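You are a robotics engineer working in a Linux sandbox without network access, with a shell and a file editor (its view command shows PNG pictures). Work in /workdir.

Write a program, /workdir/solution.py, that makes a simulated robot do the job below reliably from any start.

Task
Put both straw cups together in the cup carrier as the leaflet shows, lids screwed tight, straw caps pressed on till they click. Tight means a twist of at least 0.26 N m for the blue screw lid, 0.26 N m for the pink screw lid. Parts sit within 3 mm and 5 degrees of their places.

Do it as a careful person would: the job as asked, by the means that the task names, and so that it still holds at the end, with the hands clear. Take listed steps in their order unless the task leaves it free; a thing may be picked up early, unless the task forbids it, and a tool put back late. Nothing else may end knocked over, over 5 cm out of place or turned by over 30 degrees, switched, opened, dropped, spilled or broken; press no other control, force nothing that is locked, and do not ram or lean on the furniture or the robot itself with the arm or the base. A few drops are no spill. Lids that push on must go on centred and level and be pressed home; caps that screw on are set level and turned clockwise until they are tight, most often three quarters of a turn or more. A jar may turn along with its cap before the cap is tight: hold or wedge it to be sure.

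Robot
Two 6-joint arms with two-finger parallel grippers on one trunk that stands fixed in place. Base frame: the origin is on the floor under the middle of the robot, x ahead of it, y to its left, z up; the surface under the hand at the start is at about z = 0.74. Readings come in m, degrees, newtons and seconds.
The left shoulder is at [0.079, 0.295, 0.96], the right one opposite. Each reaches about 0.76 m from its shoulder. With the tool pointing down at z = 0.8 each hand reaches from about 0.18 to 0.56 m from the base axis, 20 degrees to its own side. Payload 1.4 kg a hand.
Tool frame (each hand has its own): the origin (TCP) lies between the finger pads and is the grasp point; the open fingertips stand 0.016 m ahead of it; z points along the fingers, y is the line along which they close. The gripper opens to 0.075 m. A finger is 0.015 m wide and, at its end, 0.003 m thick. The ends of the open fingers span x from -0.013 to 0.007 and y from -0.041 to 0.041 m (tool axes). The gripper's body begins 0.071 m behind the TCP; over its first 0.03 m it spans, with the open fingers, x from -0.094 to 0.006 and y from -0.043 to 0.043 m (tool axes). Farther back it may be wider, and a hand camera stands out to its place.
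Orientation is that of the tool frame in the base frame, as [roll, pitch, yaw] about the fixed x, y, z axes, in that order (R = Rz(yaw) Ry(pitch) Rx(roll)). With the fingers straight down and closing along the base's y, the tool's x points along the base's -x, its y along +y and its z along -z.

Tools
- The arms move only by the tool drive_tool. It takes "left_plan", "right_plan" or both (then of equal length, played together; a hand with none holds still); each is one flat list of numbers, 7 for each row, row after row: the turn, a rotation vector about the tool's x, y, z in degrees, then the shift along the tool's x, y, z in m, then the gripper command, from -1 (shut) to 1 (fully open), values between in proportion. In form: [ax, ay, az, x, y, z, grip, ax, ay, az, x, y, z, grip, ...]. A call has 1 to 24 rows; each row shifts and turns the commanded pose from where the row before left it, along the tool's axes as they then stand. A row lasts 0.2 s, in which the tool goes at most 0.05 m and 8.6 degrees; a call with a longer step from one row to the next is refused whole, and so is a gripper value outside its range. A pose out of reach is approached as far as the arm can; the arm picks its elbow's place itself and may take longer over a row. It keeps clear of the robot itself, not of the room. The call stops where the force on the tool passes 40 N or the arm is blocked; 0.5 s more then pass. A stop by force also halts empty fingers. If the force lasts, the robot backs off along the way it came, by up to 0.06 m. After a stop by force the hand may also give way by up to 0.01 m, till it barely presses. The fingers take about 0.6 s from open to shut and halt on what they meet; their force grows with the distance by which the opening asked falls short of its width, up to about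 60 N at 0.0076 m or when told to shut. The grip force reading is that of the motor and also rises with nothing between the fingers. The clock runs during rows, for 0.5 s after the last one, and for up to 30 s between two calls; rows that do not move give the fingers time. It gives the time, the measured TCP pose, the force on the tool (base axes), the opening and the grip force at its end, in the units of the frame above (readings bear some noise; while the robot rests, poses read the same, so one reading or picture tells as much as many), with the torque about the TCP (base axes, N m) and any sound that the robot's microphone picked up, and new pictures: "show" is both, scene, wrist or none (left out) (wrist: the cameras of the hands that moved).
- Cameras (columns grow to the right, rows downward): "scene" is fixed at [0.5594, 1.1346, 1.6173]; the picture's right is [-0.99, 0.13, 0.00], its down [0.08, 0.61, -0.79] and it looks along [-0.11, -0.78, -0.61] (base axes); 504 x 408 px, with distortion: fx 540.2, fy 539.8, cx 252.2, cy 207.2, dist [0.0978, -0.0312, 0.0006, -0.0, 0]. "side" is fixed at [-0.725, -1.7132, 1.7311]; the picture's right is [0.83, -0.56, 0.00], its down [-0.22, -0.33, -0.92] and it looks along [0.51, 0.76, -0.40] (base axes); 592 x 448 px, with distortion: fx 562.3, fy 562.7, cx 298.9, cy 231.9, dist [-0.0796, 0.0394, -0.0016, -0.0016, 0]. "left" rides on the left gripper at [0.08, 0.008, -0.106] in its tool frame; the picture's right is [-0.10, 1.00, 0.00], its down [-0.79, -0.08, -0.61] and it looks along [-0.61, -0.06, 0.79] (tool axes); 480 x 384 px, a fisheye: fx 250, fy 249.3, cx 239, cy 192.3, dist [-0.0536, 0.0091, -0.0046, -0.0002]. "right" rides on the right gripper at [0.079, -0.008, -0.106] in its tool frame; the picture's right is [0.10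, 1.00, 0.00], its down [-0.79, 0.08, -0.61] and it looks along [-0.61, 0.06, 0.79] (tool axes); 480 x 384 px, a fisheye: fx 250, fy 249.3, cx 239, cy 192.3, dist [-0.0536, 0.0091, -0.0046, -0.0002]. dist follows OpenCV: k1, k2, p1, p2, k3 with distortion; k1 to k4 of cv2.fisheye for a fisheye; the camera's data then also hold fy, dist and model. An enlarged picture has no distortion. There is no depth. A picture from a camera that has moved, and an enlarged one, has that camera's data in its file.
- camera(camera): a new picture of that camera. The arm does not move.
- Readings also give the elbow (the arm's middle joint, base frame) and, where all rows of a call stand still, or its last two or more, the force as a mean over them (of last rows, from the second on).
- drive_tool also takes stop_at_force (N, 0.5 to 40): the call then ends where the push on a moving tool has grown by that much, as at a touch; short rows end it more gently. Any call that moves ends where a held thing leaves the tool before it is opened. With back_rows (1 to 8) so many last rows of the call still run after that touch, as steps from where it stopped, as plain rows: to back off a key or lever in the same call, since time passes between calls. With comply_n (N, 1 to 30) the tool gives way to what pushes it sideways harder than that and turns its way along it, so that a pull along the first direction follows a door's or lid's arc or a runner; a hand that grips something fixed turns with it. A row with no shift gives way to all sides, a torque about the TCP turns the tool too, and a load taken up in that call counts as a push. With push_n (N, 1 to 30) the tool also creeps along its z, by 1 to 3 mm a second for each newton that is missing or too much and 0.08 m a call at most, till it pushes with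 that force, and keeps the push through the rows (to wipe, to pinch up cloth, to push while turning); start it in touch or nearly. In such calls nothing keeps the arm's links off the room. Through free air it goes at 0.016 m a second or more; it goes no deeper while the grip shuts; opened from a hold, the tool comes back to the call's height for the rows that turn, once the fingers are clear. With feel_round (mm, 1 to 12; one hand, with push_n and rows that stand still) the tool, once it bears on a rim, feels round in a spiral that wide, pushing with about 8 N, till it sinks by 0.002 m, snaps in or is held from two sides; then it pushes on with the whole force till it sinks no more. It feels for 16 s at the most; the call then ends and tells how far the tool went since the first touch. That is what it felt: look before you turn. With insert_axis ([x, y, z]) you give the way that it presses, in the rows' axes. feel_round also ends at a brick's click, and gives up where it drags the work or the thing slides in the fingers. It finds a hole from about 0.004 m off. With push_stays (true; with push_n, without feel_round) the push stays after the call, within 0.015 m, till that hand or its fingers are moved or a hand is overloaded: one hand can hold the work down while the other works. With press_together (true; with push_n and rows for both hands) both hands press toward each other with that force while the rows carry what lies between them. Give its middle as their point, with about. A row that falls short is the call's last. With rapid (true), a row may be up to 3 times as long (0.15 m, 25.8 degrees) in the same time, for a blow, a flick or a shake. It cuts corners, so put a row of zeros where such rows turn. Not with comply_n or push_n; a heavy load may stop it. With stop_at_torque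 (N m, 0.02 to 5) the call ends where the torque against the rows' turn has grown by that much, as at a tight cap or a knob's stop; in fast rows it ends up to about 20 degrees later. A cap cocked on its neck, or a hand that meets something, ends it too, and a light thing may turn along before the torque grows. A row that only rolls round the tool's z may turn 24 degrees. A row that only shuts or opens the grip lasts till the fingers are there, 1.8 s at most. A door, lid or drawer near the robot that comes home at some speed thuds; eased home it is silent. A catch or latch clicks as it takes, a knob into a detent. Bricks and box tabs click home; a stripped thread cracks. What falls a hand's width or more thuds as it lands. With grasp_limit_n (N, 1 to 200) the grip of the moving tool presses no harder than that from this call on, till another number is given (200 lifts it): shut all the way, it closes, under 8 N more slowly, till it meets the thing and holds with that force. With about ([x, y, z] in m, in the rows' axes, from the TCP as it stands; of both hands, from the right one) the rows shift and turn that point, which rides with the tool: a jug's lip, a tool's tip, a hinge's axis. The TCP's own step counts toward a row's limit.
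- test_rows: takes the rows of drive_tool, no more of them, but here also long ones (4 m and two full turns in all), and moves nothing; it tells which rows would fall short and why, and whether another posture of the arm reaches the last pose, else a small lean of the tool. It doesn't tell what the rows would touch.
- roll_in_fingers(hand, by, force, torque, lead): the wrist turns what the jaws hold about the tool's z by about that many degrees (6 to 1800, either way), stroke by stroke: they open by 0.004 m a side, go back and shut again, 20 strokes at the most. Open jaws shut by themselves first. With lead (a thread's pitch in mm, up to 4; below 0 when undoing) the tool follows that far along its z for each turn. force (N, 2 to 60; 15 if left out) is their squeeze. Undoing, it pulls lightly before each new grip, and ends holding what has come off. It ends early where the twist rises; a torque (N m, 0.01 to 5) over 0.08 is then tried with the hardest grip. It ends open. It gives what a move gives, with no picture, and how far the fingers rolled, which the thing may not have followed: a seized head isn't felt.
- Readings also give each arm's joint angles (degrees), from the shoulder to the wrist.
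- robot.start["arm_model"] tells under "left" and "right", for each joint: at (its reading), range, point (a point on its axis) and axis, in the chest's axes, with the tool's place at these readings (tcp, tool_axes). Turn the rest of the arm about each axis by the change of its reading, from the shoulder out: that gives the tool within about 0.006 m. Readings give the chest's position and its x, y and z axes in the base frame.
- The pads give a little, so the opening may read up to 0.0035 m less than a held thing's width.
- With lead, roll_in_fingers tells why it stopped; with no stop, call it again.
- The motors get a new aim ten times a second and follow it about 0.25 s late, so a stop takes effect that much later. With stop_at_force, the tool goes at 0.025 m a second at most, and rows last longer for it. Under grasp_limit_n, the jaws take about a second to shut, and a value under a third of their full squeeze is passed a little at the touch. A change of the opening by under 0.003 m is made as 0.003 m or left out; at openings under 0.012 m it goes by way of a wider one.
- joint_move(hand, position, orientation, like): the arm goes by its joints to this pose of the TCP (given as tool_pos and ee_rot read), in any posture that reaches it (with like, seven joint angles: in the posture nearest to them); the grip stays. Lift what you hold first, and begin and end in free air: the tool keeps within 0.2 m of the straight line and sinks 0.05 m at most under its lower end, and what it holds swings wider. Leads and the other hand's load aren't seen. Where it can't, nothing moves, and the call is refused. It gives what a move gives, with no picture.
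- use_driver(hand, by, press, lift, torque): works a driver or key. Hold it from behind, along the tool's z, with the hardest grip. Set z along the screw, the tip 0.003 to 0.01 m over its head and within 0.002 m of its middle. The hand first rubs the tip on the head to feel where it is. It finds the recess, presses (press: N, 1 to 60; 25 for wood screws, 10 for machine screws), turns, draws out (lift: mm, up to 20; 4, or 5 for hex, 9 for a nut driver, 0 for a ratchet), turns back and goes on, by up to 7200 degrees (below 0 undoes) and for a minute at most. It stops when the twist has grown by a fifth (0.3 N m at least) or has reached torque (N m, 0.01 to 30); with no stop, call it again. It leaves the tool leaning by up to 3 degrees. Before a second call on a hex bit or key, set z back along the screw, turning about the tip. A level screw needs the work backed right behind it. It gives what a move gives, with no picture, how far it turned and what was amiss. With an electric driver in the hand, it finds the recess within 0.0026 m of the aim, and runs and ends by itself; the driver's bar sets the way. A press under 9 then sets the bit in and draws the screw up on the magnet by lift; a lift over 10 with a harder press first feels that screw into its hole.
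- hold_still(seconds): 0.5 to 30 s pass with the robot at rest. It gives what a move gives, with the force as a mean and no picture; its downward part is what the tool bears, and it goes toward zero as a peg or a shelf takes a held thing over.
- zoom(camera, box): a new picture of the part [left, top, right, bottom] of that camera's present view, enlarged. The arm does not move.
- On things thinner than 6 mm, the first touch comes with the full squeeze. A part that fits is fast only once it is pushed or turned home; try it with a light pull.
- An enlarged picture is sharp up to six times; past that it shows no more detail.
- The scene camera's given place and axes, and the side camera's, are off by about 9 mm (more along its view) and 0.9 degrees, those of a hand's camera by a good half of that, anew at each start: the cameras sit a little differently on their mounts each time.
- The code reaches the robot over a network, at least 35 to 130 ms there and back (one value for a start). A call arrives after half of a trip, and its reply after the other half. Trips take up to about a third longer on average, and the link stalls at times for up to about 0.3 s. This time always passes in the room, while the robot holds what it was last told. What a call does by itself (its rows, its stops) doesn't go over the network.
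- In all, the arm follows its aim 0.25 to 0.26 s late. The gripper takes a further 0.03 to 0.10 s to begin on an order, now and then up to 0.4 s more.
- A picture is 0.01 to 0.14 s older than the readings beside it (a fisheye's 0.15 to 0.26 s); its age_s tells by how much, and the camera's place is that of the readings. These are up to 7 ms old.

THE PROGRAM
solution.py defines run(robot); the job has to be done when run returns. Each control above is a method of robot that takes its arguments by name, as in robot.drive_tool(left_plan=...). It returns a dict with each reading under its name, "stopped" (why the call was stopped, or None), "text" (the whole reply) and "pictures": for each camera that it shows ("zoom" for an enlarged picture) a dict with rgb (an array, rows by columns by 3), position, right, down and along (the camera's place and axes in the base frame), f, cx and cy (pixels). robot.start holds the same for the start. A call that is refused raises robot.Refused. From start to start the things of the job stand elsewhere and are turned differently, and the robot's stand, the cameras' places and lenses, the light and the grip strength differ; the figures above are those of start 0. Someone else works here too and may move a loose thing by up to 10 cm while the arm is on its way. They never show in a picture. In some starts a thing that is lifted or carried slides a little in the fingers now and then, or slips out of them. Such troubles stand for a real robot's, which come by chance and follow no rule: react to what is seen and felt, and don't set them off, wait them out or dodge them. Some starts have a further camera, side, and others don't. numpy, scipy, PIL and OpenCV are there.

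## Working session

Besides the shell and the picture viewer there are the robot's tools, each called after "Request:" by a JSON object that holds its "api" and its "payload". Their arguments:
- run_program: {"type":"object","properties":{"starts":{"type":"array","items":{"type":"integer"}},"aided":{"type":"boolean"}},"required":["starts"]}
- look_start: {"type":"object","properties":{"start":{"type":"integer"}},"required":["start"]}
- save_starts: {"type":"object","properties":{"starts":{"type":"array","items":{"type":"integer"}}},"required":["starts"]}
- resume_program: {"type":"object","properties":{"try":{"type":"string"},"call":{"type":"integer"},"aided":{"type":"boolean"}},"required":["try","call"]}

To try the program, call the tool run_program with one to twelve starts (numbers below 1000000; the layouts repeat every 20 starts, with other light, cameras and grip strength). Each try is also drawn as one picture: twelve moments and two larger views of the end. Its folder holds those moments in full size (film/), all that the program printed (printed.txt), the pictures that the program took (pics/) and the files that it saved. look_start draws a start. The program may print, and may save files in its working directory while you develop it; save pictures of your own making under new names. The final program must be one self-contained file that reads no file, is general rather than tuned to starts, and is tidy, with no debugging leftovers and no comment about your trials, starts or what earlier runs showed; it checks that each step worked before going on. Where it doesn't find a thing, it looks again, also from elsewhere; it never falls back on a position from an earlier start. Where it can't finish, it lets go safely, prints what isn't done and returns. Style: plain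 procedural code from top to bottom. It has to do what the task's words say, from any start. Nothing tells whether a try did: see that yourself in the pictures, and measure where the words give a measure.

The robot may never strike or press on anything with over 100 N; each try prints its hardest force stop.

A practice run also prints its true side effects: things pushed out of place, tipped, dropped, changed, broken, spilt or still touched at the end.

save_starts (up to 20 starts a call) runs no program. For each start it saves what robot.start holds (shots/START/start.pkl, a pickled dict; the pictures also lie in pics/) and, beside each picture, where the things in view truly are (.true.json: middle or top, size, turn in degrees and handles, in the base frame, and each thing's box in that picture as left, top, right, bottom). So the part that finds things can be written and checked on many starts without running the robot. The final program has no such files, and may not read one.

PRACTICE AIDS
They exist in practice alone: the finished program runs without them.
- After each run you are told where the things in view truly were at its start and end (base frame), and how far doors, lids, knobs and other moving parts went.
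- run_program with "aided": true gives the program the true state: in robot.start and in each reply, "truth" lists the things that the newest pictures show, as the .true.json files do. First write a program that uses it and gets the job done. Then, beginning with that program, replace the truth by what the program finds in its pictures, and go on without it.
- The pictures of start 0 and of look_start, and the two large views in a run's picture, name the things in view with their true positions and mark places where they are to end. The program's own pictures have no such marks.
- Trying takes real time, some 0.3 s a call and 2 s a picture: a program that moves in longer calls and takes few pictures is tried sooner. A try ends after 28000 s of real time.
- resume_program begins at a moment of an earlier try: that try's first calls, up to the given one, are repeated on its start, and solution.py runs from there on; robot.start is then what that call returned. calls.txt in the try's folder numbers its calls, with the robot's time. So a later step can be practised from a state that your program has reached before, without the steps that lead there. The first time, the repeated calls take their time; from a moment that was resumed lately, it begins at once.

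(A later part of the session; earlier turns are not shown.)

```bash
cd /workdir; cat src/d_look.py | grep -v "^ *trace("
```

```text
# ---------------------------------------------------------------- keeping the map up to date
# Each thing has a pose with a covariance ("doubt") and may rest "on" another, be "held" by a
# hand or be "lost". A held part's pose in the hand is as uncertain as it is "loose". A part that
# is "home" has only its play, in millimetres; a straw can also sway about the hole in its lid.
# One camera can't tell how far off a slender part is, so both hands look at those.

PLAY = {"bumper": 0.55, "cup": 0.25, "basket": 0.9, "lid": 0.2, "straw": 0.6, "cap": 0.3}
STRAW_PIVOT = 0.079


def doubt_of(turn, shift, axes=np.eye(3)):
    """A covariance from spreads in degrees about, and millimetres along, some axes."""
    spread = np.kron(np.eye(2), axes) * np.r_[np.radians(turn), np.array(shift) / 1000]
    return spread @ spread.T


def upright(thing):
    return thing["pose"][1][2, 2] > 0.7


def freedom(thing, shift, turn=0.3):
    """The covariance of a thing that may have slid by so many millimetres on what bears it."""
    kind = thing["kind"]
    lean = 0.8 if kind == "straw" and thing["on"] == "stand" else 0
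    if kind in PROFILE and upright(thing):
        turn = 0
    return doubt_of([lean, lean, turn], [shift, shift, 0.1])


def stack_under(name):
    """The names of a thing and of all that bears it."""
    return [name] + stack_under(things[name]["on"]) if name else []


def lost(name):
    return any(things[other]["lost"] for other in stack_under(name))


def carried(name):
    return any(things[other]["held"] for other in stack_under(name))


def known(hand=""):
    """The things whose place is known; of carried ones, only that in this hand."""
    return {name: thing for name, thing in things.items() if not lost(name) and (thing["held"] == hand or not carried(name))}


def put(name, pose):
    """Give a thing a new pose; what it bears goes along."""
    change = compose(pose, inverse(things[name]["pose"]))
    if things[name]["kind"] in PROFILE:
        change = pose[0] - things[name]["pose"][0], np.eye(3)
    for other, thing in things.items():
        if name in stack_under(other)[1:]:
            thing["pose"] = compose(change, thing["pose"])
    things[name]["pose"] = pose


def burden(name, pose):
    """Copies of all that a thing bears, as they would stand if it had this pose."""
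    base, copies = things[name], []
    for other, thing in things.items():
        if thing["on"] == name:
            seat = (SEAT[thing["kind"]] * UP, np.eye(3)) if base["kind"] in PROFILE else compose(inverse(base["pose"]), thing["pose"])
            copies += [dict(thing, pose=compose(pose, seat)), *burden(other, compose(pose, seat))]
    return copies


def jostled(name, shift=1.5):
    """Allow for a push on all that stands together with a thing."""
    for other, thing in things.items():
        if stack_under(other)[-1] == stack_under(name)[-1]:
            sway = 1.5 * shift * (thing["kind"] == "straw" and thing["home"] and other in stack_under(name))
            thing["doubt"] = thing["doubt"] + freedom(thing, shift, shift) + doubt_of([sway, sway, 0], [0] * 3)


def told_mount(hand, picture):
    """Where on the hand a picture's own data put the camera; this holds steady while the arm rests."""
    camera = picture["position"], np.transpose([picture[axis] for axis in ("right", "down", "along")])
    return compose(inverse(tool_at(hand, arms[hand]["q"])), camera)


def take_view(robot, hand, spots=()):
    """The hand camera's picture once the arm is at rest, with enlargements of spots given as (point, radius)."""
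    arm = arms[hand]
    for _ in range(3):
        pictures = [robot.camera(camera=hand)["pictures"][hand]]
        drift = twist_between(arm["told"], told_mount(hand, pictures[0]))
        if np.linalg.norm(drift[:2]) < np.radians(0.35) and np.linalg.norm(drift[3:]) < 0.0017:
            break
        send(robot, {hand: []})
    camera = compose(true_pose(hand), arm["mount"])
    height, width = pictures[0]["rgb"].shape[:2]
    for point, radius in spots:
        u, v = pixels(pictures[0], camera, point)[0]
        half = np.clip(pictures[0]["f"] * radius / np.linalg.norm(point - camera[0]), 40, 110)
        box = [int(np.clip(value, 0, limit)) for value, limit in
               ((u - half, width), (v - half, height), (u + half, width), (v + half, height))]
        if min(box[2] - box[0], box[3] - box[1]) > 45:
            pictures.append(robot.zoom(camera=hand, box=box)["pictures"]["zoom"])
    return view_of(hand, pictures)


def view_of(hand, pictures):
    arm, other = arms[hand], other_hand(hand)
    body, fingers = arm_spheres(other, joints_for(other, true_pose(other)), arms[other]["gap"])
    spheres = np.vstack([body + [0, 0, 0, 0.004], fingers + [0, 0, 0, 0.0015]])
    read = tool_at(hand, arm["q"])
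    return dict(hand=hand, posture=posture(hand, arm["q"]), read=read, gap=arm["gap"], raw=pictures,
                other=spheres[np.linalg.norm(spheres[:, :3] - read[0], axis=1) < 0.3])


def made_ready(views):
    """Prepare the views' pictures and set their tool poses as expected. Returns those poses' covariance."""
    twists, doubt = errors_at([view["posture"] for view in views])
    for view, twist in zip(views, twists):
        if "pictures" not in view:
            view["pictures"] = [prepare(picture, view["hand"], view["gap"]) for picture in view["raw"]]
        view["mount"] = arms[view["hand"]]["mount"]
        view["tool"] = view["expected"] = twisted(view["read"], twist)
    return doubt + np.kron(np.eye(len(views)), doubt_of([0.25] * 3, [1.2] * 3))


def fixes_from(views, doubt, after):
    """What a fit, with these covariances before and after, tells of each arm's error."""
    fixes = []
    for i, view in enumerate(views):
        own = np.s_[6 * i:6 * i + 6, 6 * i:6 * i + 6]
        information = np.linalg.inv(after[own]) - np.linalg.inv(doubt[own])
        surprise = np.linalg.solve(doubt[own], twist_between(view["expected"], view["tool"]))
        fixes.append(dict(view["posture"], information=information,
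                          evidence=information @ twist_between(view["read"], view["tool"]) + surprise))
    return fixes


def trial_item(views, name, slide=0, turn=0):
    """A copy of a thing to be fitted; a held one may have slid or turned between the fingers."""
    item, view, both = dict(things[name], name=name), views[0], len(views) > 1
    kind = item["kind"]
    if item["home"] and not item["held"]:
        doubt = freedom(item, PLAY[kind]) + doubt_of([0] * 3, UP * (kind == "lid"))
        if kind == "straw":
            doubt[:2, :2] = item["doubt"][:2, :2] + np.radians(0.6 if both else 0.1) ** 2 * np.eye(2)
        return dict(item, tied=True, doubt=doubt, pivot=STRAW_PIVOT * (kind == "straw"))
    if not item["held"]:
        return dict(item, doubt=item["doubt"] + freedom(item, 0.3, 0.1))
    (p, R), turned, loose = item["in_hand"], about("y", turn), max(item["loose"], 0.5 * both)
    item["pose"] = compose(view["tool"], (PINCH * UP + turned @ (p - slide * R[:, 2] - PINCH * UP), turned @ R))
    axis, jaws = item["pose"][1][:, 2], view["tool"][1][:, 1]
    blind = unit(pivot_of(item) - compose(view["tool"], view["mount"])[0]) * (kind in SLENDER and not both)
    across = block_diag(np.eye(3) - np.outer(axis, axis), np.eye(3) - np.outer(blind, blind))
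    turns, shifts = ([0.15, 0.5 * both, 0.15], [0.6, 0.08, 0.6]) if kind == "cap" else ([0.4, 1.5, 0.4], [0.6, 0.3, 0.6])
    item["doubt"] = loose ** 2 * across @ doubt_of(turns, shifts, view["tool"][1]) @ across
    if kind == "bumper":
        item["squeeze"] = np.eye(3) - np.outer(jaws, jaws) * max(0, 1 - view["gap"] / WIDTH["bumper"])
    return item


def find_in_hand(view, name):
    """Try several ways in which a held part may have slipped, and keep the one that fits best."""
    doubt, best, others = made_ready([view]), None, list(known().values())
    slips = [(slide, 0) for slide in (0, 0.005, 0.011, -0.005)]
    slips += [(0, turn) for turn in (5, -5, 13, -13, 25, -25) if things[name]["kind"] != "cap"]
    for slide, turn in slips:
        item = trial_item([view], name, slide, turn)
        fit([dict(view)], doubt, [item], 7, others + burden(name, item["pose"]))
        if best is None or merit(item) > merit(best) + 0.08:
            best = item
        if support(best) > 0.75:
            break
    if support(best) > 0.3:
        things[name]["in_hand"] = compose(inverse(view["tool"]), best["pose"])


def find_nearby(view, name, others):
    """Seek a thing a little way from where it was. Returns whether it is there."""
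    thing = things[name]
    item = dict(thing, doubt=thing["doubt"] + freedom(thing, 6, 3))
    fit([dict(view, expected=view["tool"])], doubt_of([0.1] * 3, [0.5] * 3), [item], 16, others)
    if support(item) < 0.5 or item["shown"][0] < 20 or np.linalg.norm(middle(item) - middle(thing)) > 0.02:
        return False
    put(name, item["pose"])
    jostled(name, 2)
    return True


def best_fit(views, names, blockers, widths):
    """Fit things to views, seeking ever more widely. Returns the best fit's views, items and covariances."""
    fits = []
    for widest in widths:
        doubt = made_ready(views)
        trials, items = [dict(view) for view in views], [trial_item(views, name) for name in names]
        after = fit(trials, doubt, items, widest, blockers)
        fits.append((0.95 ** len(fits) * sum(item["fitting"].sum() for item in items), trials, items, doubt, after))
    return max(fits, key=lambda option: option[0])[1:]


def mostly_amiss(items):
    amiss = [support(item) < 0.3 for item in items if item["shown"].sum() >= 24 and not item["held"] and not item["on"]]
    return sum(amiss) >= max(2, len(amiss) / 2)


def take_in(views, final):
    """Correct the map and the arms' errors from views, and mark as lost what is clearly not where it was.

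    What the first view's hand holds is fitted too. Returns the names of the things that are seen; or, unless the views
    are final, None if they don't agree with the map as a whole.
    """
    present, held = known(views[0]["hand"]), held_by(views[0]["hand"])
    blockers = [present.pop("leaflet")] if "leaflet" in present else []
    names = sorted(present, key=lambda name: len(stack_under(name)))
    for name in names:
        if things[name]["home"] and not things[name]["held"]:
            things[name]["pose"] = home_pose(name)
    if held and things[held]["loose"] > 1:
        find_in_hand(views[0], held)
    blockers += burden(held, held_pose(held)) if held else []
    missing, seen, trusted = {}, [], True
    for _ in range(3):
        names = [name for name in names if not set(stack_under(name)) & set(missing)]
        if not names:
            return seen
        views, items, doubt, after = best_fit(views, names, blockers, (7, 12, 16, 22) if final else (7, 12))
        trusted &= not mostly_amiss(items)
        if not trusted and not final:
            return None
        poor = [item for item in items if item["shown"].sum() >= 24 and support(item) < 0.3 and not item.get("tied")]
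        for item in poor:
            others = blockers + [other for other in items if other is not item]
            if item["held"] or not find_nearby(views[item["shown"].argmax()], item["name"], others):
                missing[item["name"]] = item
        if not poor:
            break
    if trusted:
        learn(fixes_from(views, doubt, after))
    for i, item in enumerate(items, len(views)):
        name, shown = item["name"], item["shown"].sum() >= 10 and support(item) >= 0.3
        seen += [name] * bool(shown)
        if shown and item["held"]:
            things[name].update(pose=item["pose"], in_hand=compose(inverse(views[0]["tool"]), item["pose"]), loose=0.05)
        elif shown or name == "carrier" or any(name in (other["name"], other["on"]) for other in items if other.get("tied")):
            put(name, item["pose"])
            things[name]["doubt"] = after[6 * i:6 * i + 6, 6 * i:6 * i + 6]
    for name, item in missing.items():
        if seen and item["shown"].sum() >= 40 and support(item) < 0.17 and not item["on"] and not item["held"]:
            things[name]["lost"] = True
    return seen


def observe(robot, hands, spots):
    """Take views into the map, anew after a pause if they don't agree with it. Returns them and the things seen."""
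    for final in (False, False, True):
        views = [take_view(robot, hand, spots) for hand in hands]
        seen = take_in(views, final)
        if seen is not None:
            return views, seen
        send(robot, {hand: [] for hand in hands}, 5)


def look(robot, hand, *spots):
    """Look with a hand, and with the other if that is watching. Returns the names of the things seen."""
    return observe(robot, [hand] + [other_hand(hand)] * arms[other_hand(hand)]["watching"], spots)[1]
```

```bash
cd /workdir; cat src/e_find.py | grep -v "^ *trace("
```

```text
# ---------------------------------------------------------------- finding things

WANTED = {"carrier": ("carrier", "white"), "stand": ("stand", "wood"), "leaflet": ("leaflet", "white"),
          **{f"{colour} {kind}": (kind, "white" if kind == "basket" else colour) for colour in COLOURS for kind in PROFILE}}
BASE = {f"{colour} {kind}": f"{colour} {base}" if base else "carrier" for colour in COLOURS
        for kind, base in zip(PROFILE, (None, "bumper", "cup", "cup", "lid", "straw"))}
WORK_AREA = (np.array([0.18, -0.64]), np.array([0.85, 0.64]))
LYING_LEAN = {"basket": 3.7, "straw": 1.4}
LEAFLET_LEAN = 60
STRAW_HOLE = np.array([0.03, 0, 0.005])
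# Where the left hand first looks from, the right one opposite: x, y, z, tip outward, turn.
SURVEY = [(0.34, 0.39, 0.975, 0, 0), (0.48, 0.37, 0.99, 15, 0), (0.47, 0.14, 0.99, 15, 0),
          (0.35, 0.13, 0.98, 0, 0), (0.36, 0.17, 0.95, 10, -75)]
# The ways to look at a spot: tip outward, turn, how far to one side it shows, and distance.
OUTLOOKS = (0, 15, 30, 42, 55), (0, -20, 20, -40, 40, -80, 80), (0, -20, 20), (0.19, 0.23, 0.28, 0.34, 0.41)
SEARCH_SPOTS = [np.array([x, y, TABLE]) for x in (0.28, 0.46, 0.64) for y in (-0.5, -0.25, 0, 0.25, 0.5)]


def resting(kind, spot, heading=0, tip=0):
    """The pose of a round part on the table, tipped by 0, 90 or 180 degrees toward a heading."""
    radii, heights = np.transpose(PROFILE[kind]) / 1000
    R = about("z", heading) @ about("y", tip - (tip == 90) * LYING_LEAN.get(kind, 0))
    lowest = (heights * R[2, 2] - radii * np.hypot(*R[:2, 2])).min()
    return np.array([*(spot[:2] - R[:2, 2] * heights[-1] / 2), TABLE - lowest]), R


def colour_map(picture, colour):
    tone = tones(picture["image"])[..., CHANNEL[colour]]
    return picture["free"] * (cv2.morphologyEx(tone, cv2.MORPH_TOPHAT, np.ones((13, 13))) if colour == "white" else tone)


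def patches(view, colour, height):
    """The patches of a colour as they would lie at a height: middle, area and heading of each."""
    picture, camera = view["pictures"][0], compose(view["tool"], view["mount"])
    if colour not in picture:
        tone, picture[colour] = colour_map(picture, colour), []
        for level in (0.35, 0.6, 0.9):
            mask = cv2.morphologyEx((tone > level).view(np.uint8), cv2.MORPH_CLOSE, np.ones((5, 5)))
            outlines = cv2.findContours(mask, cv2.RETR_LIST, cv2.CHAIN_APPROX_SIMPLE)[0]
            picture[colour] += [outline[:, 0] for outline in outlines if cv2.contourArea(outline) > 20]
    for outline in picture[colour]:
        points = on_level(picture, camera, outline, TABLE + height)[:, :2]
        m = cv2.moments(cv2.convexHull(1000 * points.astype(np.float32)))
        spot = np.array([m["m10"], m["m01"]]) / max(m["m00"], 1) / 1000
        slant = np.linalg.norm(spot - camera[0][:2]) / (camera[0][2] - TABLE - height)
        if slant < 1.6 and (spot > WORK_AREA[0]).all() and (spot < WORK_AREA[1]).all():
            yield spot, m["m00"], np.degrees(np.arctan2(2 * m["mu11"], m["mu20"] - m["mu02"])) / 2, slant


def guesses(view, kind, colour):
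    """Poses that a thing may have at the start, going by the patches of colour in a view."""
    if kind == "carrier":
        for label, side in zip(COLOURS, (-1, 1)):
            for spot, area, heading, _ in patches(view, label, CARRIER[2] / 1000):
                for R in (about("z", heading), about("z", heading + 180)) if 300 < area < 1000 else ():
                    yield np.r_[spot, TABLE] - R @ [side * POCKET[0] / 1000, np.mean(LABEL[1:]) / 1000, 0], R
    elif kind == "leaflet":
        R = about("z", -90) @ about("x", LEAFLET_LEAN)
        for label, across in zip(COLOURS, LEAFLET_DISC):
            disc = R @ [across / 1000, LEAFLET_DISC[2] / 1000, 0]
            for spot, area, _, _ in patches(view, label, disc[2]):
                if 1000 < area < 5000 and spot[0] > 0.55:
                    yield np.r_[spot - disc[:2], TABLE], R
    elif kind == "stand":
        for spot, area, heading, _ in patches(view, colour, STAND[2] / 2000):
            if 5000 < area < 18000:
                R = about("z", heading)
                yield np.r_[spot, TABLE], R @ about("z", 180 * (R[:, 0] @ things["stand"]["pose"][1][:, 0] < 0))
    elif kind == "cap":
        yield from lying_guesses(view, kind, colour)
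    elif kind != "straw":
        width, length = 2 * max(PROFILE[kind])[0], PROFILE[kind][-1][1]
        for spot, area, _, slant in patches(view, colour, length / 2000):
            if 0.45 < area / (0.79 * width ** 2 + width * length * slant) < 1.5:
                yield resting(kind, spot)
        for spot, area, _, _ in patches(view, colour, length / 1000) if kind in ("cup", "basket") else ():
            if 0.3 < area / (0.79 * width ** 2) < 1.4:
                yield resting(kind, spot)


def lying_guesses(view, kind, colour):
    width, length = 2 * max(PROFILE[kind])[0], PROFILE[kind][-1][1]
    for spot, area, heading, slant in patches(view, colour, width / 2000):
        if 0.4 < area / (width * length * np.hypot(1, slant)) < 1.7:
            for turn in range(0, 360, 180 if length > 1.5 * width else 60):
                yield resting(kind, spot, heading + turn, 90)


def wider_guesses(view, name):
    """More poses for a thing that was lost: as it last was, lying, or on either end wherever its colour shows."""
    (kind, colour), (p, R), last = WANTED[name], things[name]["pose"], middle(things[name])
    if kind not in PROFILE:
        yield p, R
        return
    for turn in (0, 180):
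        yield resting(kind, last, np.degrees(np.arctan2(R[1, 2], R[0, 2])) + turn, 90)
    yield from lying_guesses(view, kind, colour)
    picture, camera = view["pictures"][0], compose(view["tool"], view["mount"])
    at, height = np.argwhere(colour_map(picture, colour) > 0.5)[::3, ::-1], TABLE + PROFILE[kind][-1][1] / 2000
    points = on_level(picture, camera, at, height)
    points = points[(np.linalg.norm(points - camera[0], axis=1) < 0.36) & ~hidden(points, camera[0], known().values())]
    cells, counts = np.unique(np.round(points[:, :2] / 0.016), axis=0, return_counts=True)
    for spot, tip in product([last, *0.016 * cells[np.argsort(-counts)[:50]]], (0, 180)):
        yield resting(kind, spot, 0, tip)


def perches(name):
    """What a part may rest on other than the table, and its poses there."""
    kind, base = things[name]["kind"], BASE.get(name)
    if kind == "straw" and not lost("stand"):
        for side in (-1, 1):
            yield "stand", (compose(things["stand"]["pose"], (STRAW_HOLE * [side, 1, 1], np.eye(3)))[0], np.eye(3))
    if "in_hand" in things[name] and not lost(base):
        for lift in (0, ENTRY[kind] / 2, ENTRY[kind]):
            yield base, shifted(seat_of(name), lift * UP)


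def overlaps(item):
    """Whether an item on the table stands where a known thing does."""
    spot = np.r_[middle(item), 0.004][None]
    return not item["on"] and any(distances(spot, boxes_of({name: thing})).min() < 0 for name, thing in known().items())


def search(views, name, more=()):
    """Fit a thing wherever the views suggest it. Returns the fitted items that hold up."""
    made_ready(views)
    (kind, colour), tried, found = WANTED[name], [], []
    axis, others = 2 if kind in PROFILE else 0, list(known(views[0]["hand"]).values())
    poses = [pose for view in views for pose in guesses(view, kind, colour)]
    for on, pose in [*perches(name), *((None, pose) for pose in [*poses, *more])]:
        item = dict(kind=kind, colour=colour, pose=pose, on=on, pivot=PROFILE[kind][-1][1] / 2000 if axis else 0)
        if overlaps(item) or not on and any(np.linalg.norm(pose[0] - p) < 0.008 and angle(pose[1][:, axis], R[:, axis]) < 25
                                            for p, R in tried):
            continue
        item["doubt"] = freedom(item, 1.5 if on else 12, 20) + (on == BASE.get(name, "")) * doubt_of([4, 4, 0], [2, 2, 4])
        near = sorted(views, key=lambda view: -in_sight(view, item))
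        tried.append(pose)
        for count in (1, 4)[:len(views)]:
            item.update(pose=pose, views=[dict(view) for view in near[:count]])
            widest = 5 if on == "stand" else 16 if np.linalg.norm(middle(item) - near[0]["tool"][0]) < 0.17 else 12
            fit(item["views"], made_ready(item["views"]), [item], widest, others + burden(name, pose))
            if support(item) < 0.3 or overlaps(item):
                break
        else:
            found.append(dict(item, name=name))
        tried.append(item["pose"])
    return found


def in_sight(view, thing):
    """A measure of how well a view shows a thing."""
    camera, picture = compose(view["tool"], view["mount"]), view["pictures"][0]
    points = edges_of(thing, camera[0])[0][::4]
    u, v = np.clip(pixels(picture, camera, points), 0, np.array(picture["free"].shape[::-1]) - 1).astype(int).T
    clear = picture["free"][v, u] & ~hidden(points, camera[0], known().values())
    return clear.sum() / max(1, len(clear)) / np.linalg.norm(middle(thing) - camera[0])


def merit(item):
    """How well an item fits; those on the neighbouring tables count for less."""
    return item["fitting"].sum() / (item["shown"].sum() + 40) - 4 * max(0, abs(item["pose"][0][1]) - 0.57)


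def anchor(views):
    """Find the carrier with each hand, which ties both to one map. Returns whether that worked."""
    best = []
    for hand in HANDS:
        found = [item for view in views if view["hand"] == hand for item in search([view], "carrier")]
        best.append(max(found, key=merit, default=None))
        if best[-1] is None or merit(best[-1]) < 0.45:
            return False
    things["carrier"].update(pose=best[0]["pose"], lost=False, doubt=freedom(best[0], 0.1, 0.1))
    for item in best:
        view = item["views"][0]
        tool = compose(things["carrier"]["pose"], compose(inverse(item["pose"]), view["tool"]))
        doubt = made_ready([view])
        view["tool"] = tool
        learn(fixes_from([view], doubt, fit([view], doubt, [dict(things["carrier"])], 5)))
    return True


def refit(views, widest):
    """Fit all known things and the views together, and learn the arms' errors anew from that."""
    made_ready(views)
    for view in views:
        view["expected"] = view["read"]
    postures, present = [view["posture"] for view in views], known().values()
    items = [dict(thing, doubt=freedom(thing, 40, 10)) for thing in present]
    doubt = covariance(postures, postures)
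    information = np.linalg.inv(fit(views, doubt, items, widest))
    information[:len(doubt), :len(doubt)] -= np.linalg.inv(doubt + 1e-12 * np.eye(len(doubt)))
    blocks = [information[i:i + 6, i:i + 6] for i in range(0, len(information), 6)]
    errors.clear()
    learn([dict(view["posture"], information=block, evidence=block @ twist_between(view["read"], view["tool"]))
           for view, block in zip(views, blocks)])
    for thing, item, block in zip(present, items, blocks[len(views):]):
        thing.update(pose=item["pose"], doubt=np.linalg.inv(block) + freedom(thing, 1, 0.5))


def adopt(item):
    name = item["name"]
    put(name, item["pose"])
    things[name].update(on=item["on"], lost=False, home=False, sought=False, pivot=0, doubt=freedom(item, 3, 5))
    jostled(name)


def identify(views, names):
    """Put into the map those of some lost things that the views show, the surest first."""
    for item in sorted([item for name in names for item in search(views, name)], key=merit, reverse=True):
        if things[item["name"]]["lost"] and merit(item) > 0.4 and not overlaps(item):
            adopt(item)


def share_baskets():
    """The baskets are alike, so each cup gets the one that stands more among the parts of its colour."""
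    names = [f"{colour} basket" for colour in COLOURS]
    blue, pink = (np.mean([thing["pose"][0] for thing in things.values() if thing["colour"] == colour], axis=0) for colour in COLOURS)
    things.update(zip(names, sorted((things[name] for name in names), key=lambda basket: basket["pose"][0][:2] @ (pink - blue)[:2])))


def survey(robot):
    """Look over the table with both hands and make the map."""
    for name, (kind, colour) in WANTED.items():
        things[name] = dict(kind=kind, colour=colour, pose=(np.array([0.45, 0, 0]), np.eye(3)), doubt=np.zeros((6, 6)),
                            on=None, held=None, lost=True, home=False, tried=[], turned=0, pressed=0)
    views = [view_of(hand, [robot.start["pictures"][hand]]) for hand in HANDS]
    for offset, last in ((0, False), (-0.03, False), (0.02, True)):
        for x, y, z, tip, turn in SURVEY:
            goals = {hand: (np.array([x + offset, y * SIDE[hand], z + abs(offset)]),
                            about("z", turn * SIDE[hand]) @ about("y", -tip) @ FINGERS_DOWN) for hand in HANDS}
            move_freely(robot, {hand: dense([arms[hand]["q"], joints_for(hand, goals[hand])]) for hand in HANDS}, still=2)
            views += [take_view(robot, hand) for hand in HANDS]
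        calibrated = [calibrate_camera(hand, [view["raw"][0] for view in views if view["hand"] == hand]) for hand in HANDS]
        if (all(calibrated) or last) and anchor(views):
            break
    else:
        raise Trouble("the carrier is nowhere to be seen")
    refit(views, 12)
    for kinds in (("leaflet", "stand", "cup", "bumper", "lid"), ("leaflet", "stand", *PROFILE)):
        identify(views, [name for name, thing in things.items() if thing["lost"] and thing["kind"] in kinds])
        refit(views, 7)
    share_baskets()


def outlooks(hand, spot, world):
    """Tool poses that give a close view of a spot: for each, what speaks against it, the pose and the camera's place."""
    others = [thing for thing in known().values() if np.linalg.norm(middle(thing) - spot) > 0.01]
    load, out = load_spheres(hand), spot - arm_base(hand)
    for tip, turn, aside, distance in product(*OUTLOOKS):
        R = about("z", np.degrees(np.arctan2(out[1], out[0])) + turn) @ about("y", -tip) @ FINGERS_DOWN
        eye = spot - distance * R @ about("x", aside) @ about("y", -13)[:, 2]
        pose = eye - R @ arms[hand]["mount"][0], R
        cost, (q,) = joint_strain(hand, [pose])
        room = clearance(hand, q, WIDE_OPEN, world, load=load) if cost < np.inf and pose[0][2] > TABLE + 0.16 else 0
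        if room > 0.025:
            cost += 40 * distance + 500 * max(0, 0.037 - room) + 6 * hidden(spot[None], eye, others)[0]
            yield cost + stretching(hand, [q]) + abs(aside) / 10 + abs(q - arms[hand]["q"]).max() / 60, pose, eye


def outlook(spot):
    """The hand and the tool pose that give the best close view of a spot."""
    hands = [hand for hand in HANDS if held_by(hand)] or HANDS
    options = [(cost, hand, pose) for hand in hands for cost, pose, _ in outlooks(hand, spot, obstacles(hand))]
    return min(options, key=lambda option: option[0], default=(0, None, None))[1:]


def stand_by(robot, name):
    """Have the idle hand watch a held part over its seat from another side."""
    holder, seat, options = things[name]["held"], seat_of(name), []
    hand, spot = other_hand(holder), point_on(seat, PROFILE[things[name]["kind"]][-1][1] / 1000)
    world, drop = obstacles(hand, parked=False), np.r_[seat[0] - held_pose(name)[0], 0]
    world["arm"] = [np.vstack([spheres, spheres + drop]) + [0, 0, 0, 0.015] for spheres in world["arm"]]
    first_sight = unit(spot - compose(true_pose(holder), arms[holder]["mount"])[0])
    for cost, pose, eye in outlooks(hand, spot, world):
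        cost += 12 * (unit(spot - eye) @ first_sight) ** 2 + ((angle(eye - spot, UP) - 58) / 12) ** 2
        options.append((cost + 10 * behind_spheres(spot[None], eye, world["arm"][0])[0], pose))
    if options:
        with suppress(Trouble):
            travel(robot, hand, min(options, key=lambda option: option[0])[1])
        arms[hand]["watching"] = True


def likeliest(view, name):
    """The fitted item that best explains what a view shows of a lost thing. All but caps are likelier to stand."""
    def weight(item):
        usual = item["on"] or (abs(item["pose"][1][2, 2]) < 0.7 if item["kind"] in SLENDER else upright(item))
        return (item["fitting"] - 0.45 * item["shown"]).sum() - (0 if usual else 0.12 * item["shown"].sum())

    return max((item for item in search([view], name, wider_guesses(view, name)) if merit(item) > 0.25), key=weight, default=None)


def find(robot, name):
    """Look for a thing, first where it was and then all over the table, until a close view shows it."""
    thing, visited = things[name], []
    spots = SEARCH_SPOTS + chance.uniform(-0.04, 0.04, 3) * [1, 1, 0]
    spots = sorted(spots, key=lambda spot: np.linalg.norm(spot - middle(thing)))
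    if middle(thing)[2] > TABLE:
        spots.insert(0, middle(thing))
    while spots and len(visited) < 25:
        spot = spots.pop(0)
        visited.append(spot)
        hand, pose = outlook(spot)
        if hand:
            park(robot, other_hand(hand))
            travel(robot, hand, pose)
            thing["lost"] = True
            (view,), _ = observe(robot, [hand], [(spot, EXTENT[thing["kind"]] + 0.025)])
            item = likeliest(view, name)
            if item and merit(item) > (0.5 if thing["kind"] == "basket" else 0.4):
                adopt(item)
            elif item and cdist([middle(item)], visited).min() > 0.03:
                spots.insert(0, middle(item))
        if not thing["lost"]:
            if np.linalg.norm(middle(thing) - spot) < 0.02:
                return
            spots.insert(0, middle(thing))
    raise Trouble(f"the {name} is nowhere to be seen")
```

```bash
cd /workdir; rm -rf src_v13; cp -r src src_v13; cp solution.py final_v13.py; md5sum solution.py
```

```text
aa55f8266657d6fa04f795571b76e882  solution.py
```

Request:
{"api": "run_program", "payload": {"starts": [111,116,107,108]}}

```text
start 111: the program ran to its end; ended at 943 s after 778 calls; force stops 0; side effects: none; picture: runs/044_start111/film.png
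truly, at the start (base frame, m): cup carrier middle [0.453, 0.005, 0.748], turned -4.0 degrees; blue bumper middle [0.714, 0.285, 0.756], turned -110.0 degrees; blue cup middle [0.659, 0.086, 0.787], turned -158.0 degrees; fruit basket middle [0.445, 0.117, 0.779], turned 87.0 degrees; blue straw middle [0.672, -0.027, 0.81], turned -14.0 degrees; pink bumper middle [0.679, -0.263, 0.756], turned 103.0 degrees; pink cup middle [0.495, -0.137, 0.787], turned -60.0 degrees; fruit basket middle [0.562, -0.272, 0.779], turned 103.0 degrees; pink straw middle [0.657, -0.085, 0.81], turned -14.0 degrees; blue screw lid middle [0.579, 0.205, 0.755], turned 157.0 degrees; blue straw cap middle [0.592, 0.089, 0.749], turned 154.0 degrees; pink screw lid middle [0.385, -0.33, 0.755], turned -68.0 degrees; pink straw cap middle [0.459, -0.268, 0.749], turned 12.0 degrees; straw stand middle [0.664, -0.056, 0.76], turned -104.0 degrees
truly, at the end (base frame, m): cup carrier middle [0.454, 0.005, 0.748], turned -5.0 degrees; blue bumper middle [0.401, 0.011, 0.761], turned -177.0 degrees; blue cup middle [0.402, 0.011, 0.796], turned 49.0 degrees; fruit basket middle [0.401, 0.012, 0.812], turned -56.0 degrees; blue straw middle [0.402, 0.011, 0.842], turned 14.0 degrees; pink bumper middle [0.507, 0.005, 0.761], turned 102.0 degrees; pink cup middle [0.507, 0.006, 0.796], turned -169.0 degrees; fruit basket middle [0.507, 0.006, 0.812], turned 11.0 degrees; pink straw middle [0.506, 0.005, 0.842], turned 40.0 degrees; blue screw lid middle [0.402, 0.011, 0.846], turned -94.0 degrees; blue straw cap middle [0.402, 0.011, 0.903], turned 135.0 degrees; pink screw lid middle [0.507, 0.006, 0.846], turned 100.0 degrees; pink straw cap middle [0.506, 0.005, 0.903], turned -71.0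 degrees
pink bumper: it is not where it was
pink straw: stopped in row 3 (right hand): the held thing left the tool; the commanded pose is now the measured one
Both cups are together.

start 116: the program ran to its end; ended at 869 s after 779 calls; force stops 0; side effects: none; picture: runs/044_start116/film.png
truly, at the start (base frame, m): cup carrier middle [0.452, -0.04, 0.748], turned -90.0 degrees; blue bumper middle [0.393, 0.33, 0.756], turned -70.0 degrees; blue cup middle [0.556, 0.048, 0.787], turned -96.0 degrees; fruit basket middle [0.515, 0.202, 0.779], turned 159.0 degrees; blue straw middle [0.571, -0.068, 0.81], turned 7.0 degrees; pink bumper middle [0.398, -0.279, 0.756], turned -83.0 degrees; pink cup middle [0.575, -0.298, 0.787], turned -153.0 degrees; fruit basket middle [0.536, -0.412, 0.779], turned -100.0 degrees; pink straw middle [0.578, -0.128, 0.81], turned 7.0 degrees; blue screw lid middle [0.295, 0.052, 0.755], turned 130.0 degrees; blue straw cap middle [0.306, -0.056, 0.749], turned -157.0 degrees; pink screw lid middle [0.303, -0.127, 0.755], turned 172.0 degrees; pink straw cap middle [0.501, -0.187, 0.749], turned 23.0 degrees; straw stand middle [0.574, -0.098, 0.76], turned -83.0 degrees
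truly, at the end (base frame, m): cup carrier middle [0.451, -0.04, 0.748], turned -90.0 degrees; blue bumper middle [0.453, 0.012, 0.761], turned -103.0 degrees; blue cup middle [0.453, 0.011, 0.796], turned 145.0 degrees; fruit basket middle [0.452, 0.011, 0.812], turned 24.0 degrees; blue straw middle [0.452, 0.012, 0.842], turned 21.0 degrees; pink bumper middle [0.453, -0.093, 0.761], turned -69.0 degrees; pink cup middle [0.452, -0.094, 0.796], turned 114.0 degrees; pink straw middle [0.453, -0.094, 0.842], turned 20.0 degrees; blue screw lid middle [0.453, 0.011, 0.846], turned -89.0 degrees; blue straw cap middle [0.453, 0.011, 0.903], turned 156.0 degrees; pink screw lid middle [0.452, -0.094, 0.846], turned -79.0 degrees; pink straw cap middle [0.453, -0.094, 0.903], turned -75.0 degrees
Both cups are together.

start 107: the program ran to its end; ended at 888 s after 740 calls; force stops 0; side effects: none; picture: runs/044_start107/film.png
truly, at the start (base frame, m): cup carrier middle [0.363, -0.062, 0.748], turned -90.0 degrees; blue bumper middle [0.24, 0.156, 0.756], turned -152.0 degrees; blue cup middle [0.499, 0.195, 0.787], turned -58.0 degrees; fruit basket middle [0.368, 0.323, 0.779], turned 127.0 degrees; blue straw middle [0.531, 0.051, 0.81], turned -6.0 degrees; pink bumper middle [0.482, -0.265, 0.756], turned -5.0 degrees; pink cup middle [0.571, -0.359, 0.787], turned -136.0 degrees; fruit basket middle [0.42, -0.513, 0.779], turned -145.0 degrees; pink straw middle [0.525, -0.009, 0.81], turned -6.0 degrees; blue screw lid middle [0.351, 0.135, 0.755], turned -119.0 degrees; blue straw cap middle [0.61, 0.072, 0.749], turned 18.0 degrees; pink screw lid middle [0.322, -0.321, 0.755], turned -101.0 degrees; pink straw cap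 middle [0.618, -0.176, 0.749], turned 169.0 degrees; straw stand middle [0.528, 0.021, 0.76], turned -96.0 degrees
truly, at the end (base frame, m): cup carrier middle [0.363, -0.063, 0.748], turned -90.0 degrees; blue bumper middle [0.366, -0.011, 0.761], turned -178.0 degrees; blue cup middle [0.366, -0.011, 0.796], turned 143.0 degrees; fruit basket middle [0.366, -0.012, 0.812], turned -48.0 degrees; blue straw middle [0.365, -0.012, 0.842], turned -16.0 degrees; pink bumper middle [0.367, -0.114, 0.761], turned 15.0 degrees; pink cup middle [0.367, -0.114, 0.796], turned 130.0 degrees; fruit basket middle [0.367, -0.114, 0.812], turned 151.0 degrees; pink straw middle [0.367, -0.114, 0.842], turned -12.0 degrees; blue screw lid middle [0.366, -0.011, 0.846], turned -1.0 degrees; blue straw cap middle [0.366, -0.011, 0.903], turned 55.0 degrees; pink screw lid middle [0.367, -0.114, 0.846], turned 113.0 degrees; pink straw cap middle [0.367, -0.114, 0.903], turned 180.0 degrees
blue bumper: it is not where it was
Both cups are together.

start 108: the program ran to its end; ended at 858 s after 738 calls; force stops 0; side effects: none; picture: runs/044_start108/film.png
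truly, at the start (base frame, m): cup carrier middle [0.352, 0.001, 0.748], turned 11.0 degrees; blue bumper middle [0.326, 0.211, 0.756], turned 115.0 degrees; blue cup middle [0.509, 0.173, 0.787], turned 122.0 degrees; fruit basket middle [0.51, 0.31, 0.779], turned 39.0 degrees; blue straw middle [0.571, 0.066, 0.81], turned 2.0 degrees; pink bumper middle [0.458, -0.164, 0.756], turned 170.0 degrees; pink cup middle [0.601, -0.11, 0.787], turned -156.0 degrees; fruit basket middle [0.594, -0.224, 0.779], turned 2.0 degrees; pink straw middle [0.572, 0.006, 0.81], turned 2.0 degrees; blue screw lid middle [0.395, 0.425, 0.755], turned 12.0 degrees; blue straw cap middle [0.462, 0.432, 0.749], turned 107.0 degrees; pink screw lid middle [0.321, -0.153, 0.755], turned 57.0 degrees; pink straw cap middle [0.591, -0.333, 0.749], turned -80.0 degrees; straw stand middle [0.572, 0.036, 0.76], turned -88.0 degrees
truly, at the end (base frame, m): cup carrier middle [0.351, 0.002, 0.748], turned 10.0 degrees; blue bumper middle [0.298, -0.006, 0.761], turned 54.0 degrees; blue cup middle [0.298, -0.006, 0.796], turned -34.0 degrees; fruit basket middle [0.299, -0.006, 0.812], turned -128.0 degrees; blue straw middle [0.297, -0.006, 0.842], turned -15.0 degrees; pink bumper middle [0.403, 0.014, 0.761], turned -171.0 degrees; pink cup middle [0.403, 0.014, 0.796], turned 104.0 degrees; fruit basket middle [0.403, 0.015, 0.812], turned -96.0 degrees; pink straw middle [0.403, 0.013, 0.842], turned -15.0 degrees; blue screw lid middle [0.298, -0.006, 0.846], turned 89.0 degrees; blue straw cap middle [0.298, -0.006, 0.903], turned 120.0 degrees; pink screw lid middle [0.403, 0.014, 0.846], turned -151.0 degrees; pink straw cap middle [0.403, 0.014, 0.903], turned -150.0 degrees
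pink bumper: it has slipped out of the fingers
pink bumper: stopped in row 9 (right hand): the held thing left the tool; the commanded pose is now the measured one
Both cups are together.
```

```bash
cd /workdir; md5sum solution.py final_v13.py; ls runs | tail -6; for s in 111 116 107 108; do echo "== $s"; cat runs/044_start$s/printed.txt; done
```

```text
aa55f8266657d6fa04f795571b76e882  solution.py
aa55f8266657d6fa04f795571b76e882  final_v13.py
042_start92
043_start92
044_start107
044_start108
044_start111
044_start116
== 111
pink bumper: it is not where it was
pink straw: stopped in row 3 (right hand): the held thing left the tool; the commanded pose is now the measured one
Both cups are together.
== 116
Both cups are together.
== 107
blue bumper: it is not where it was
Both cups are together.
== 108
pink bumper: it has slipped out of the fingers
pink bumper: stopped in row 9 (right hand): the held thing left the tool; the commanded pose is now the measured one
Both cups are together.
```

View /workdir/runs/044_start116/film.png

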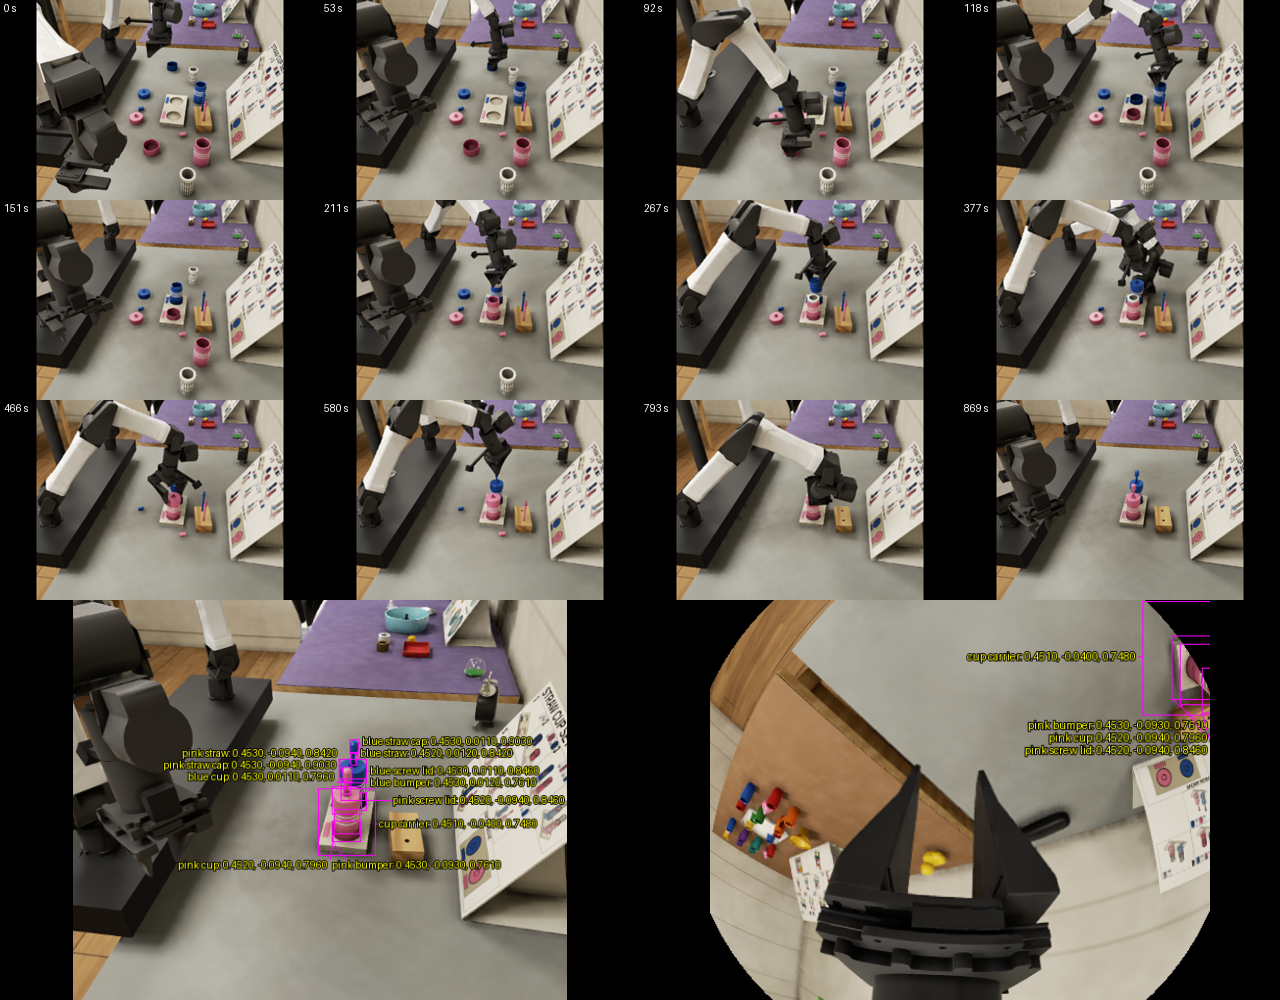

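View /workdir/runs/044_start111/film.png

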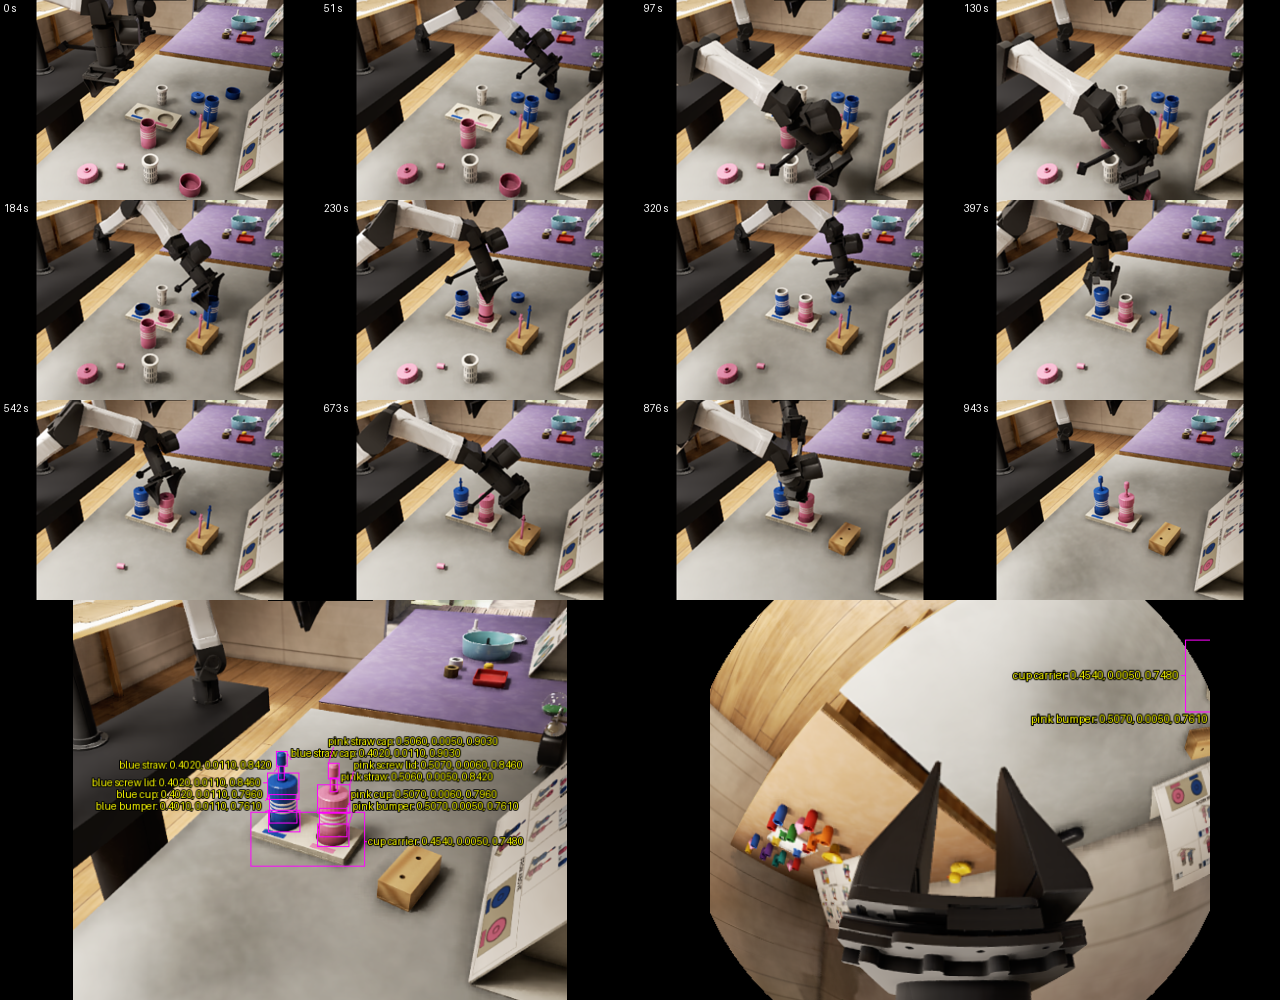

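View /workdir/runs/044_start108/film.png

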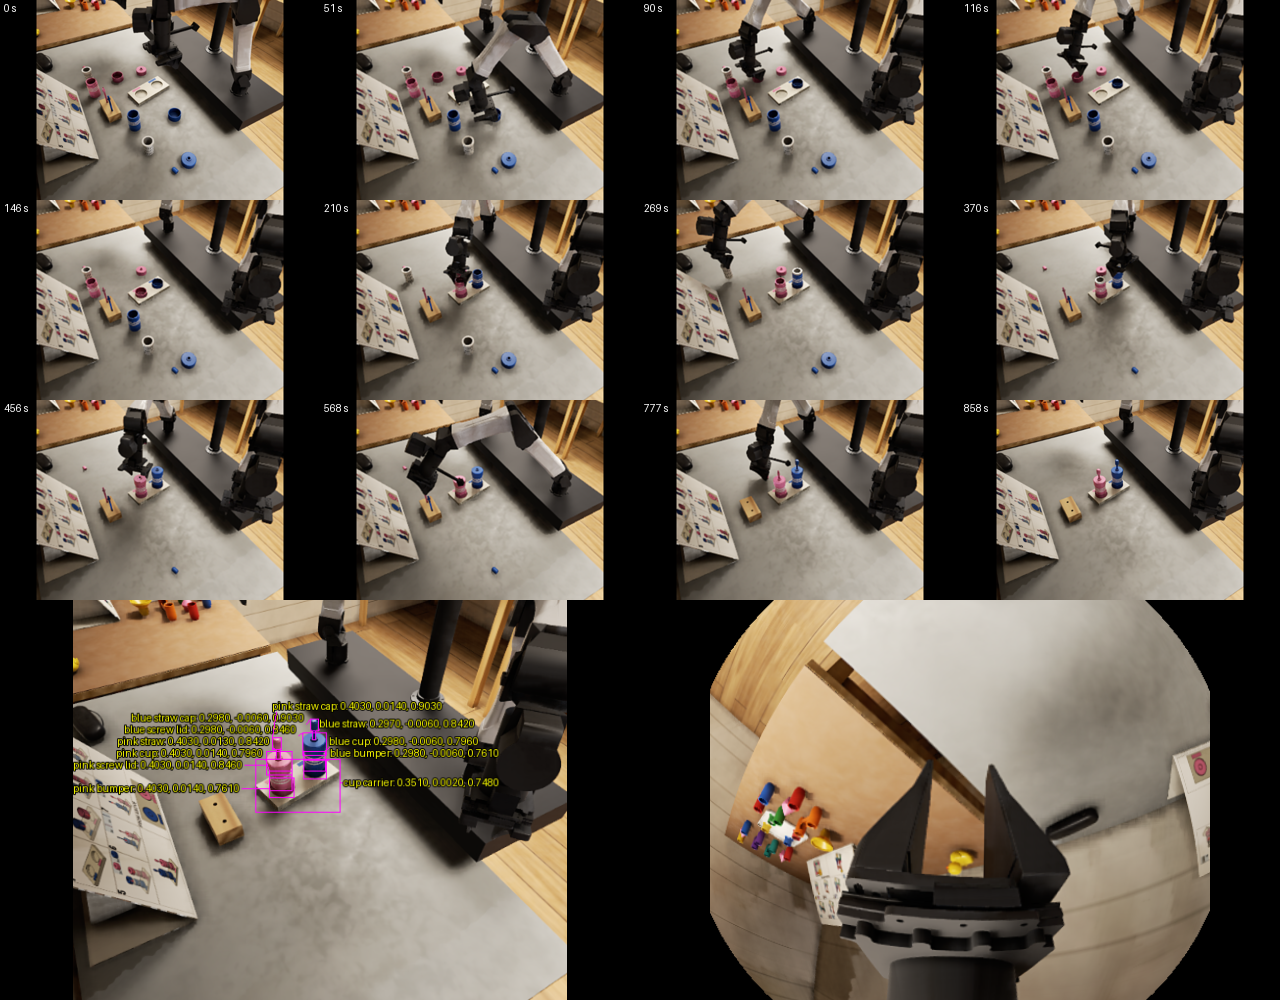

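```bash
cd /workdir; ls runs/044_start111; head -5 runs/044_start111/calls.txt | cut -c1-300; grep -il "thud\|snap" runs/044_start*/*.txt; grep -i "thud\|snap\|crack" runs/044_start*/calls.txt | cut -c1-200 | head
```

```text
calls.txt
film
film.png
pics
printed.txt
solution.py
1 2.6 s drive_tool
2 2.7 s camera
3 2.7 s camera
4 4.7 s drive_tool
5 4.8 s camera
```

```bash
cd /workdir/runs/044_start108; awk '$2>84 && $2<135' calls.txt | tr '\n' ';' | cut -c1-1800; echo; ls pics | grep png | sed -n 20,60p | tr '\n' ' '
```

```text
55 84.5 s drive_tool;56 87.9 s drive_tool;57 87.9 s camera;58 87.9 s zoom;59 89.8 s drive_tool;60 89.8 s camera;61 91.6 s drive_tool;62 93.7 s drive_tool;63 93.7 s camera;64 93.8 s zoom;65 97.1 s drive_tool;66 97.2 s camera;67 97.2 s zoom;68 99.3 s drive_tool;69 100.5 s drive_tool;70 102.2 s drive_tool;71 104.1 s drive_tool;72 104.2 s camera;73 104.2 s zoom;74 108.3 s drive_tool;75 108.3 s camera;76 108.3 s zoom;77 115.5 s drive_tool;78 115.5 s camera;79 115.6 s zoom;80 116.8 s drive_tool;81 118.2 s drive_tool;82 118.2 s camera;83 119.5 s drive_tool;84 120.8 s drive_tool;85 122.4 s drive_tool;86 122.4 s camera;87 122.5 s zoom;88 125.6 s drive_tool;89 127.0 s drive_tool;90 127.0 s camera;91 128.4 s drive_tool;92 128.5 s camera;93 128.5 s zoom;94 130.4 s drive_tool;95 131.3 s drive_tool;96 132.5 s drive_tool;97 133.5 s drive_tool;98 133.5 s camera;99 133.6 s zoom;

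033_left.png 034_zoom.png 039_left.png 040_zoom.png 046_left.png 047_zoom.png 052_left.png 053_zoom.png 055_left.png 056_zoom.png 061_left.png 062_zoom.png 066_right.png 067_zoom.png 070_right.png 073_right.png 074_zoom.png 077_right.png 078_zoom.png 084_right.png 085_zoom.png 088_right.png 089_zoom.png 092_right.png 093_zoom.png 096_right.png 101_right.png 102_zoom.png 105_right.png 107_right.png 108_zoom.png 114_right.png 115_zoom.png 117_right.png 118_zoom.png 123_right.png 124_zoom.png 128_left.png 129_zoom.png 132_left.png 136_left.png 
```

```bash
cd /workdir/runs/044_start108; python3 - <<'P'
from PIL import Image,ImageDraw
fs='066_right 070_right 073_right 077_right 084_right 088_right 092_right 096_right 101_right'.split()
im=Image.new('RGB',(1260,1008))
for i,f in enumerate(fs):
    a=Image.open(f'pics/{f}.png').convert('RGB').resize((420,336)); ImageDraw.Draw(a).text((4,4),f,fill='yellow'); im.paste(a,(420*(i%3),336*(i//3)))
im.save('/tmp/m108.png')
P
```

```text
(no output)
```

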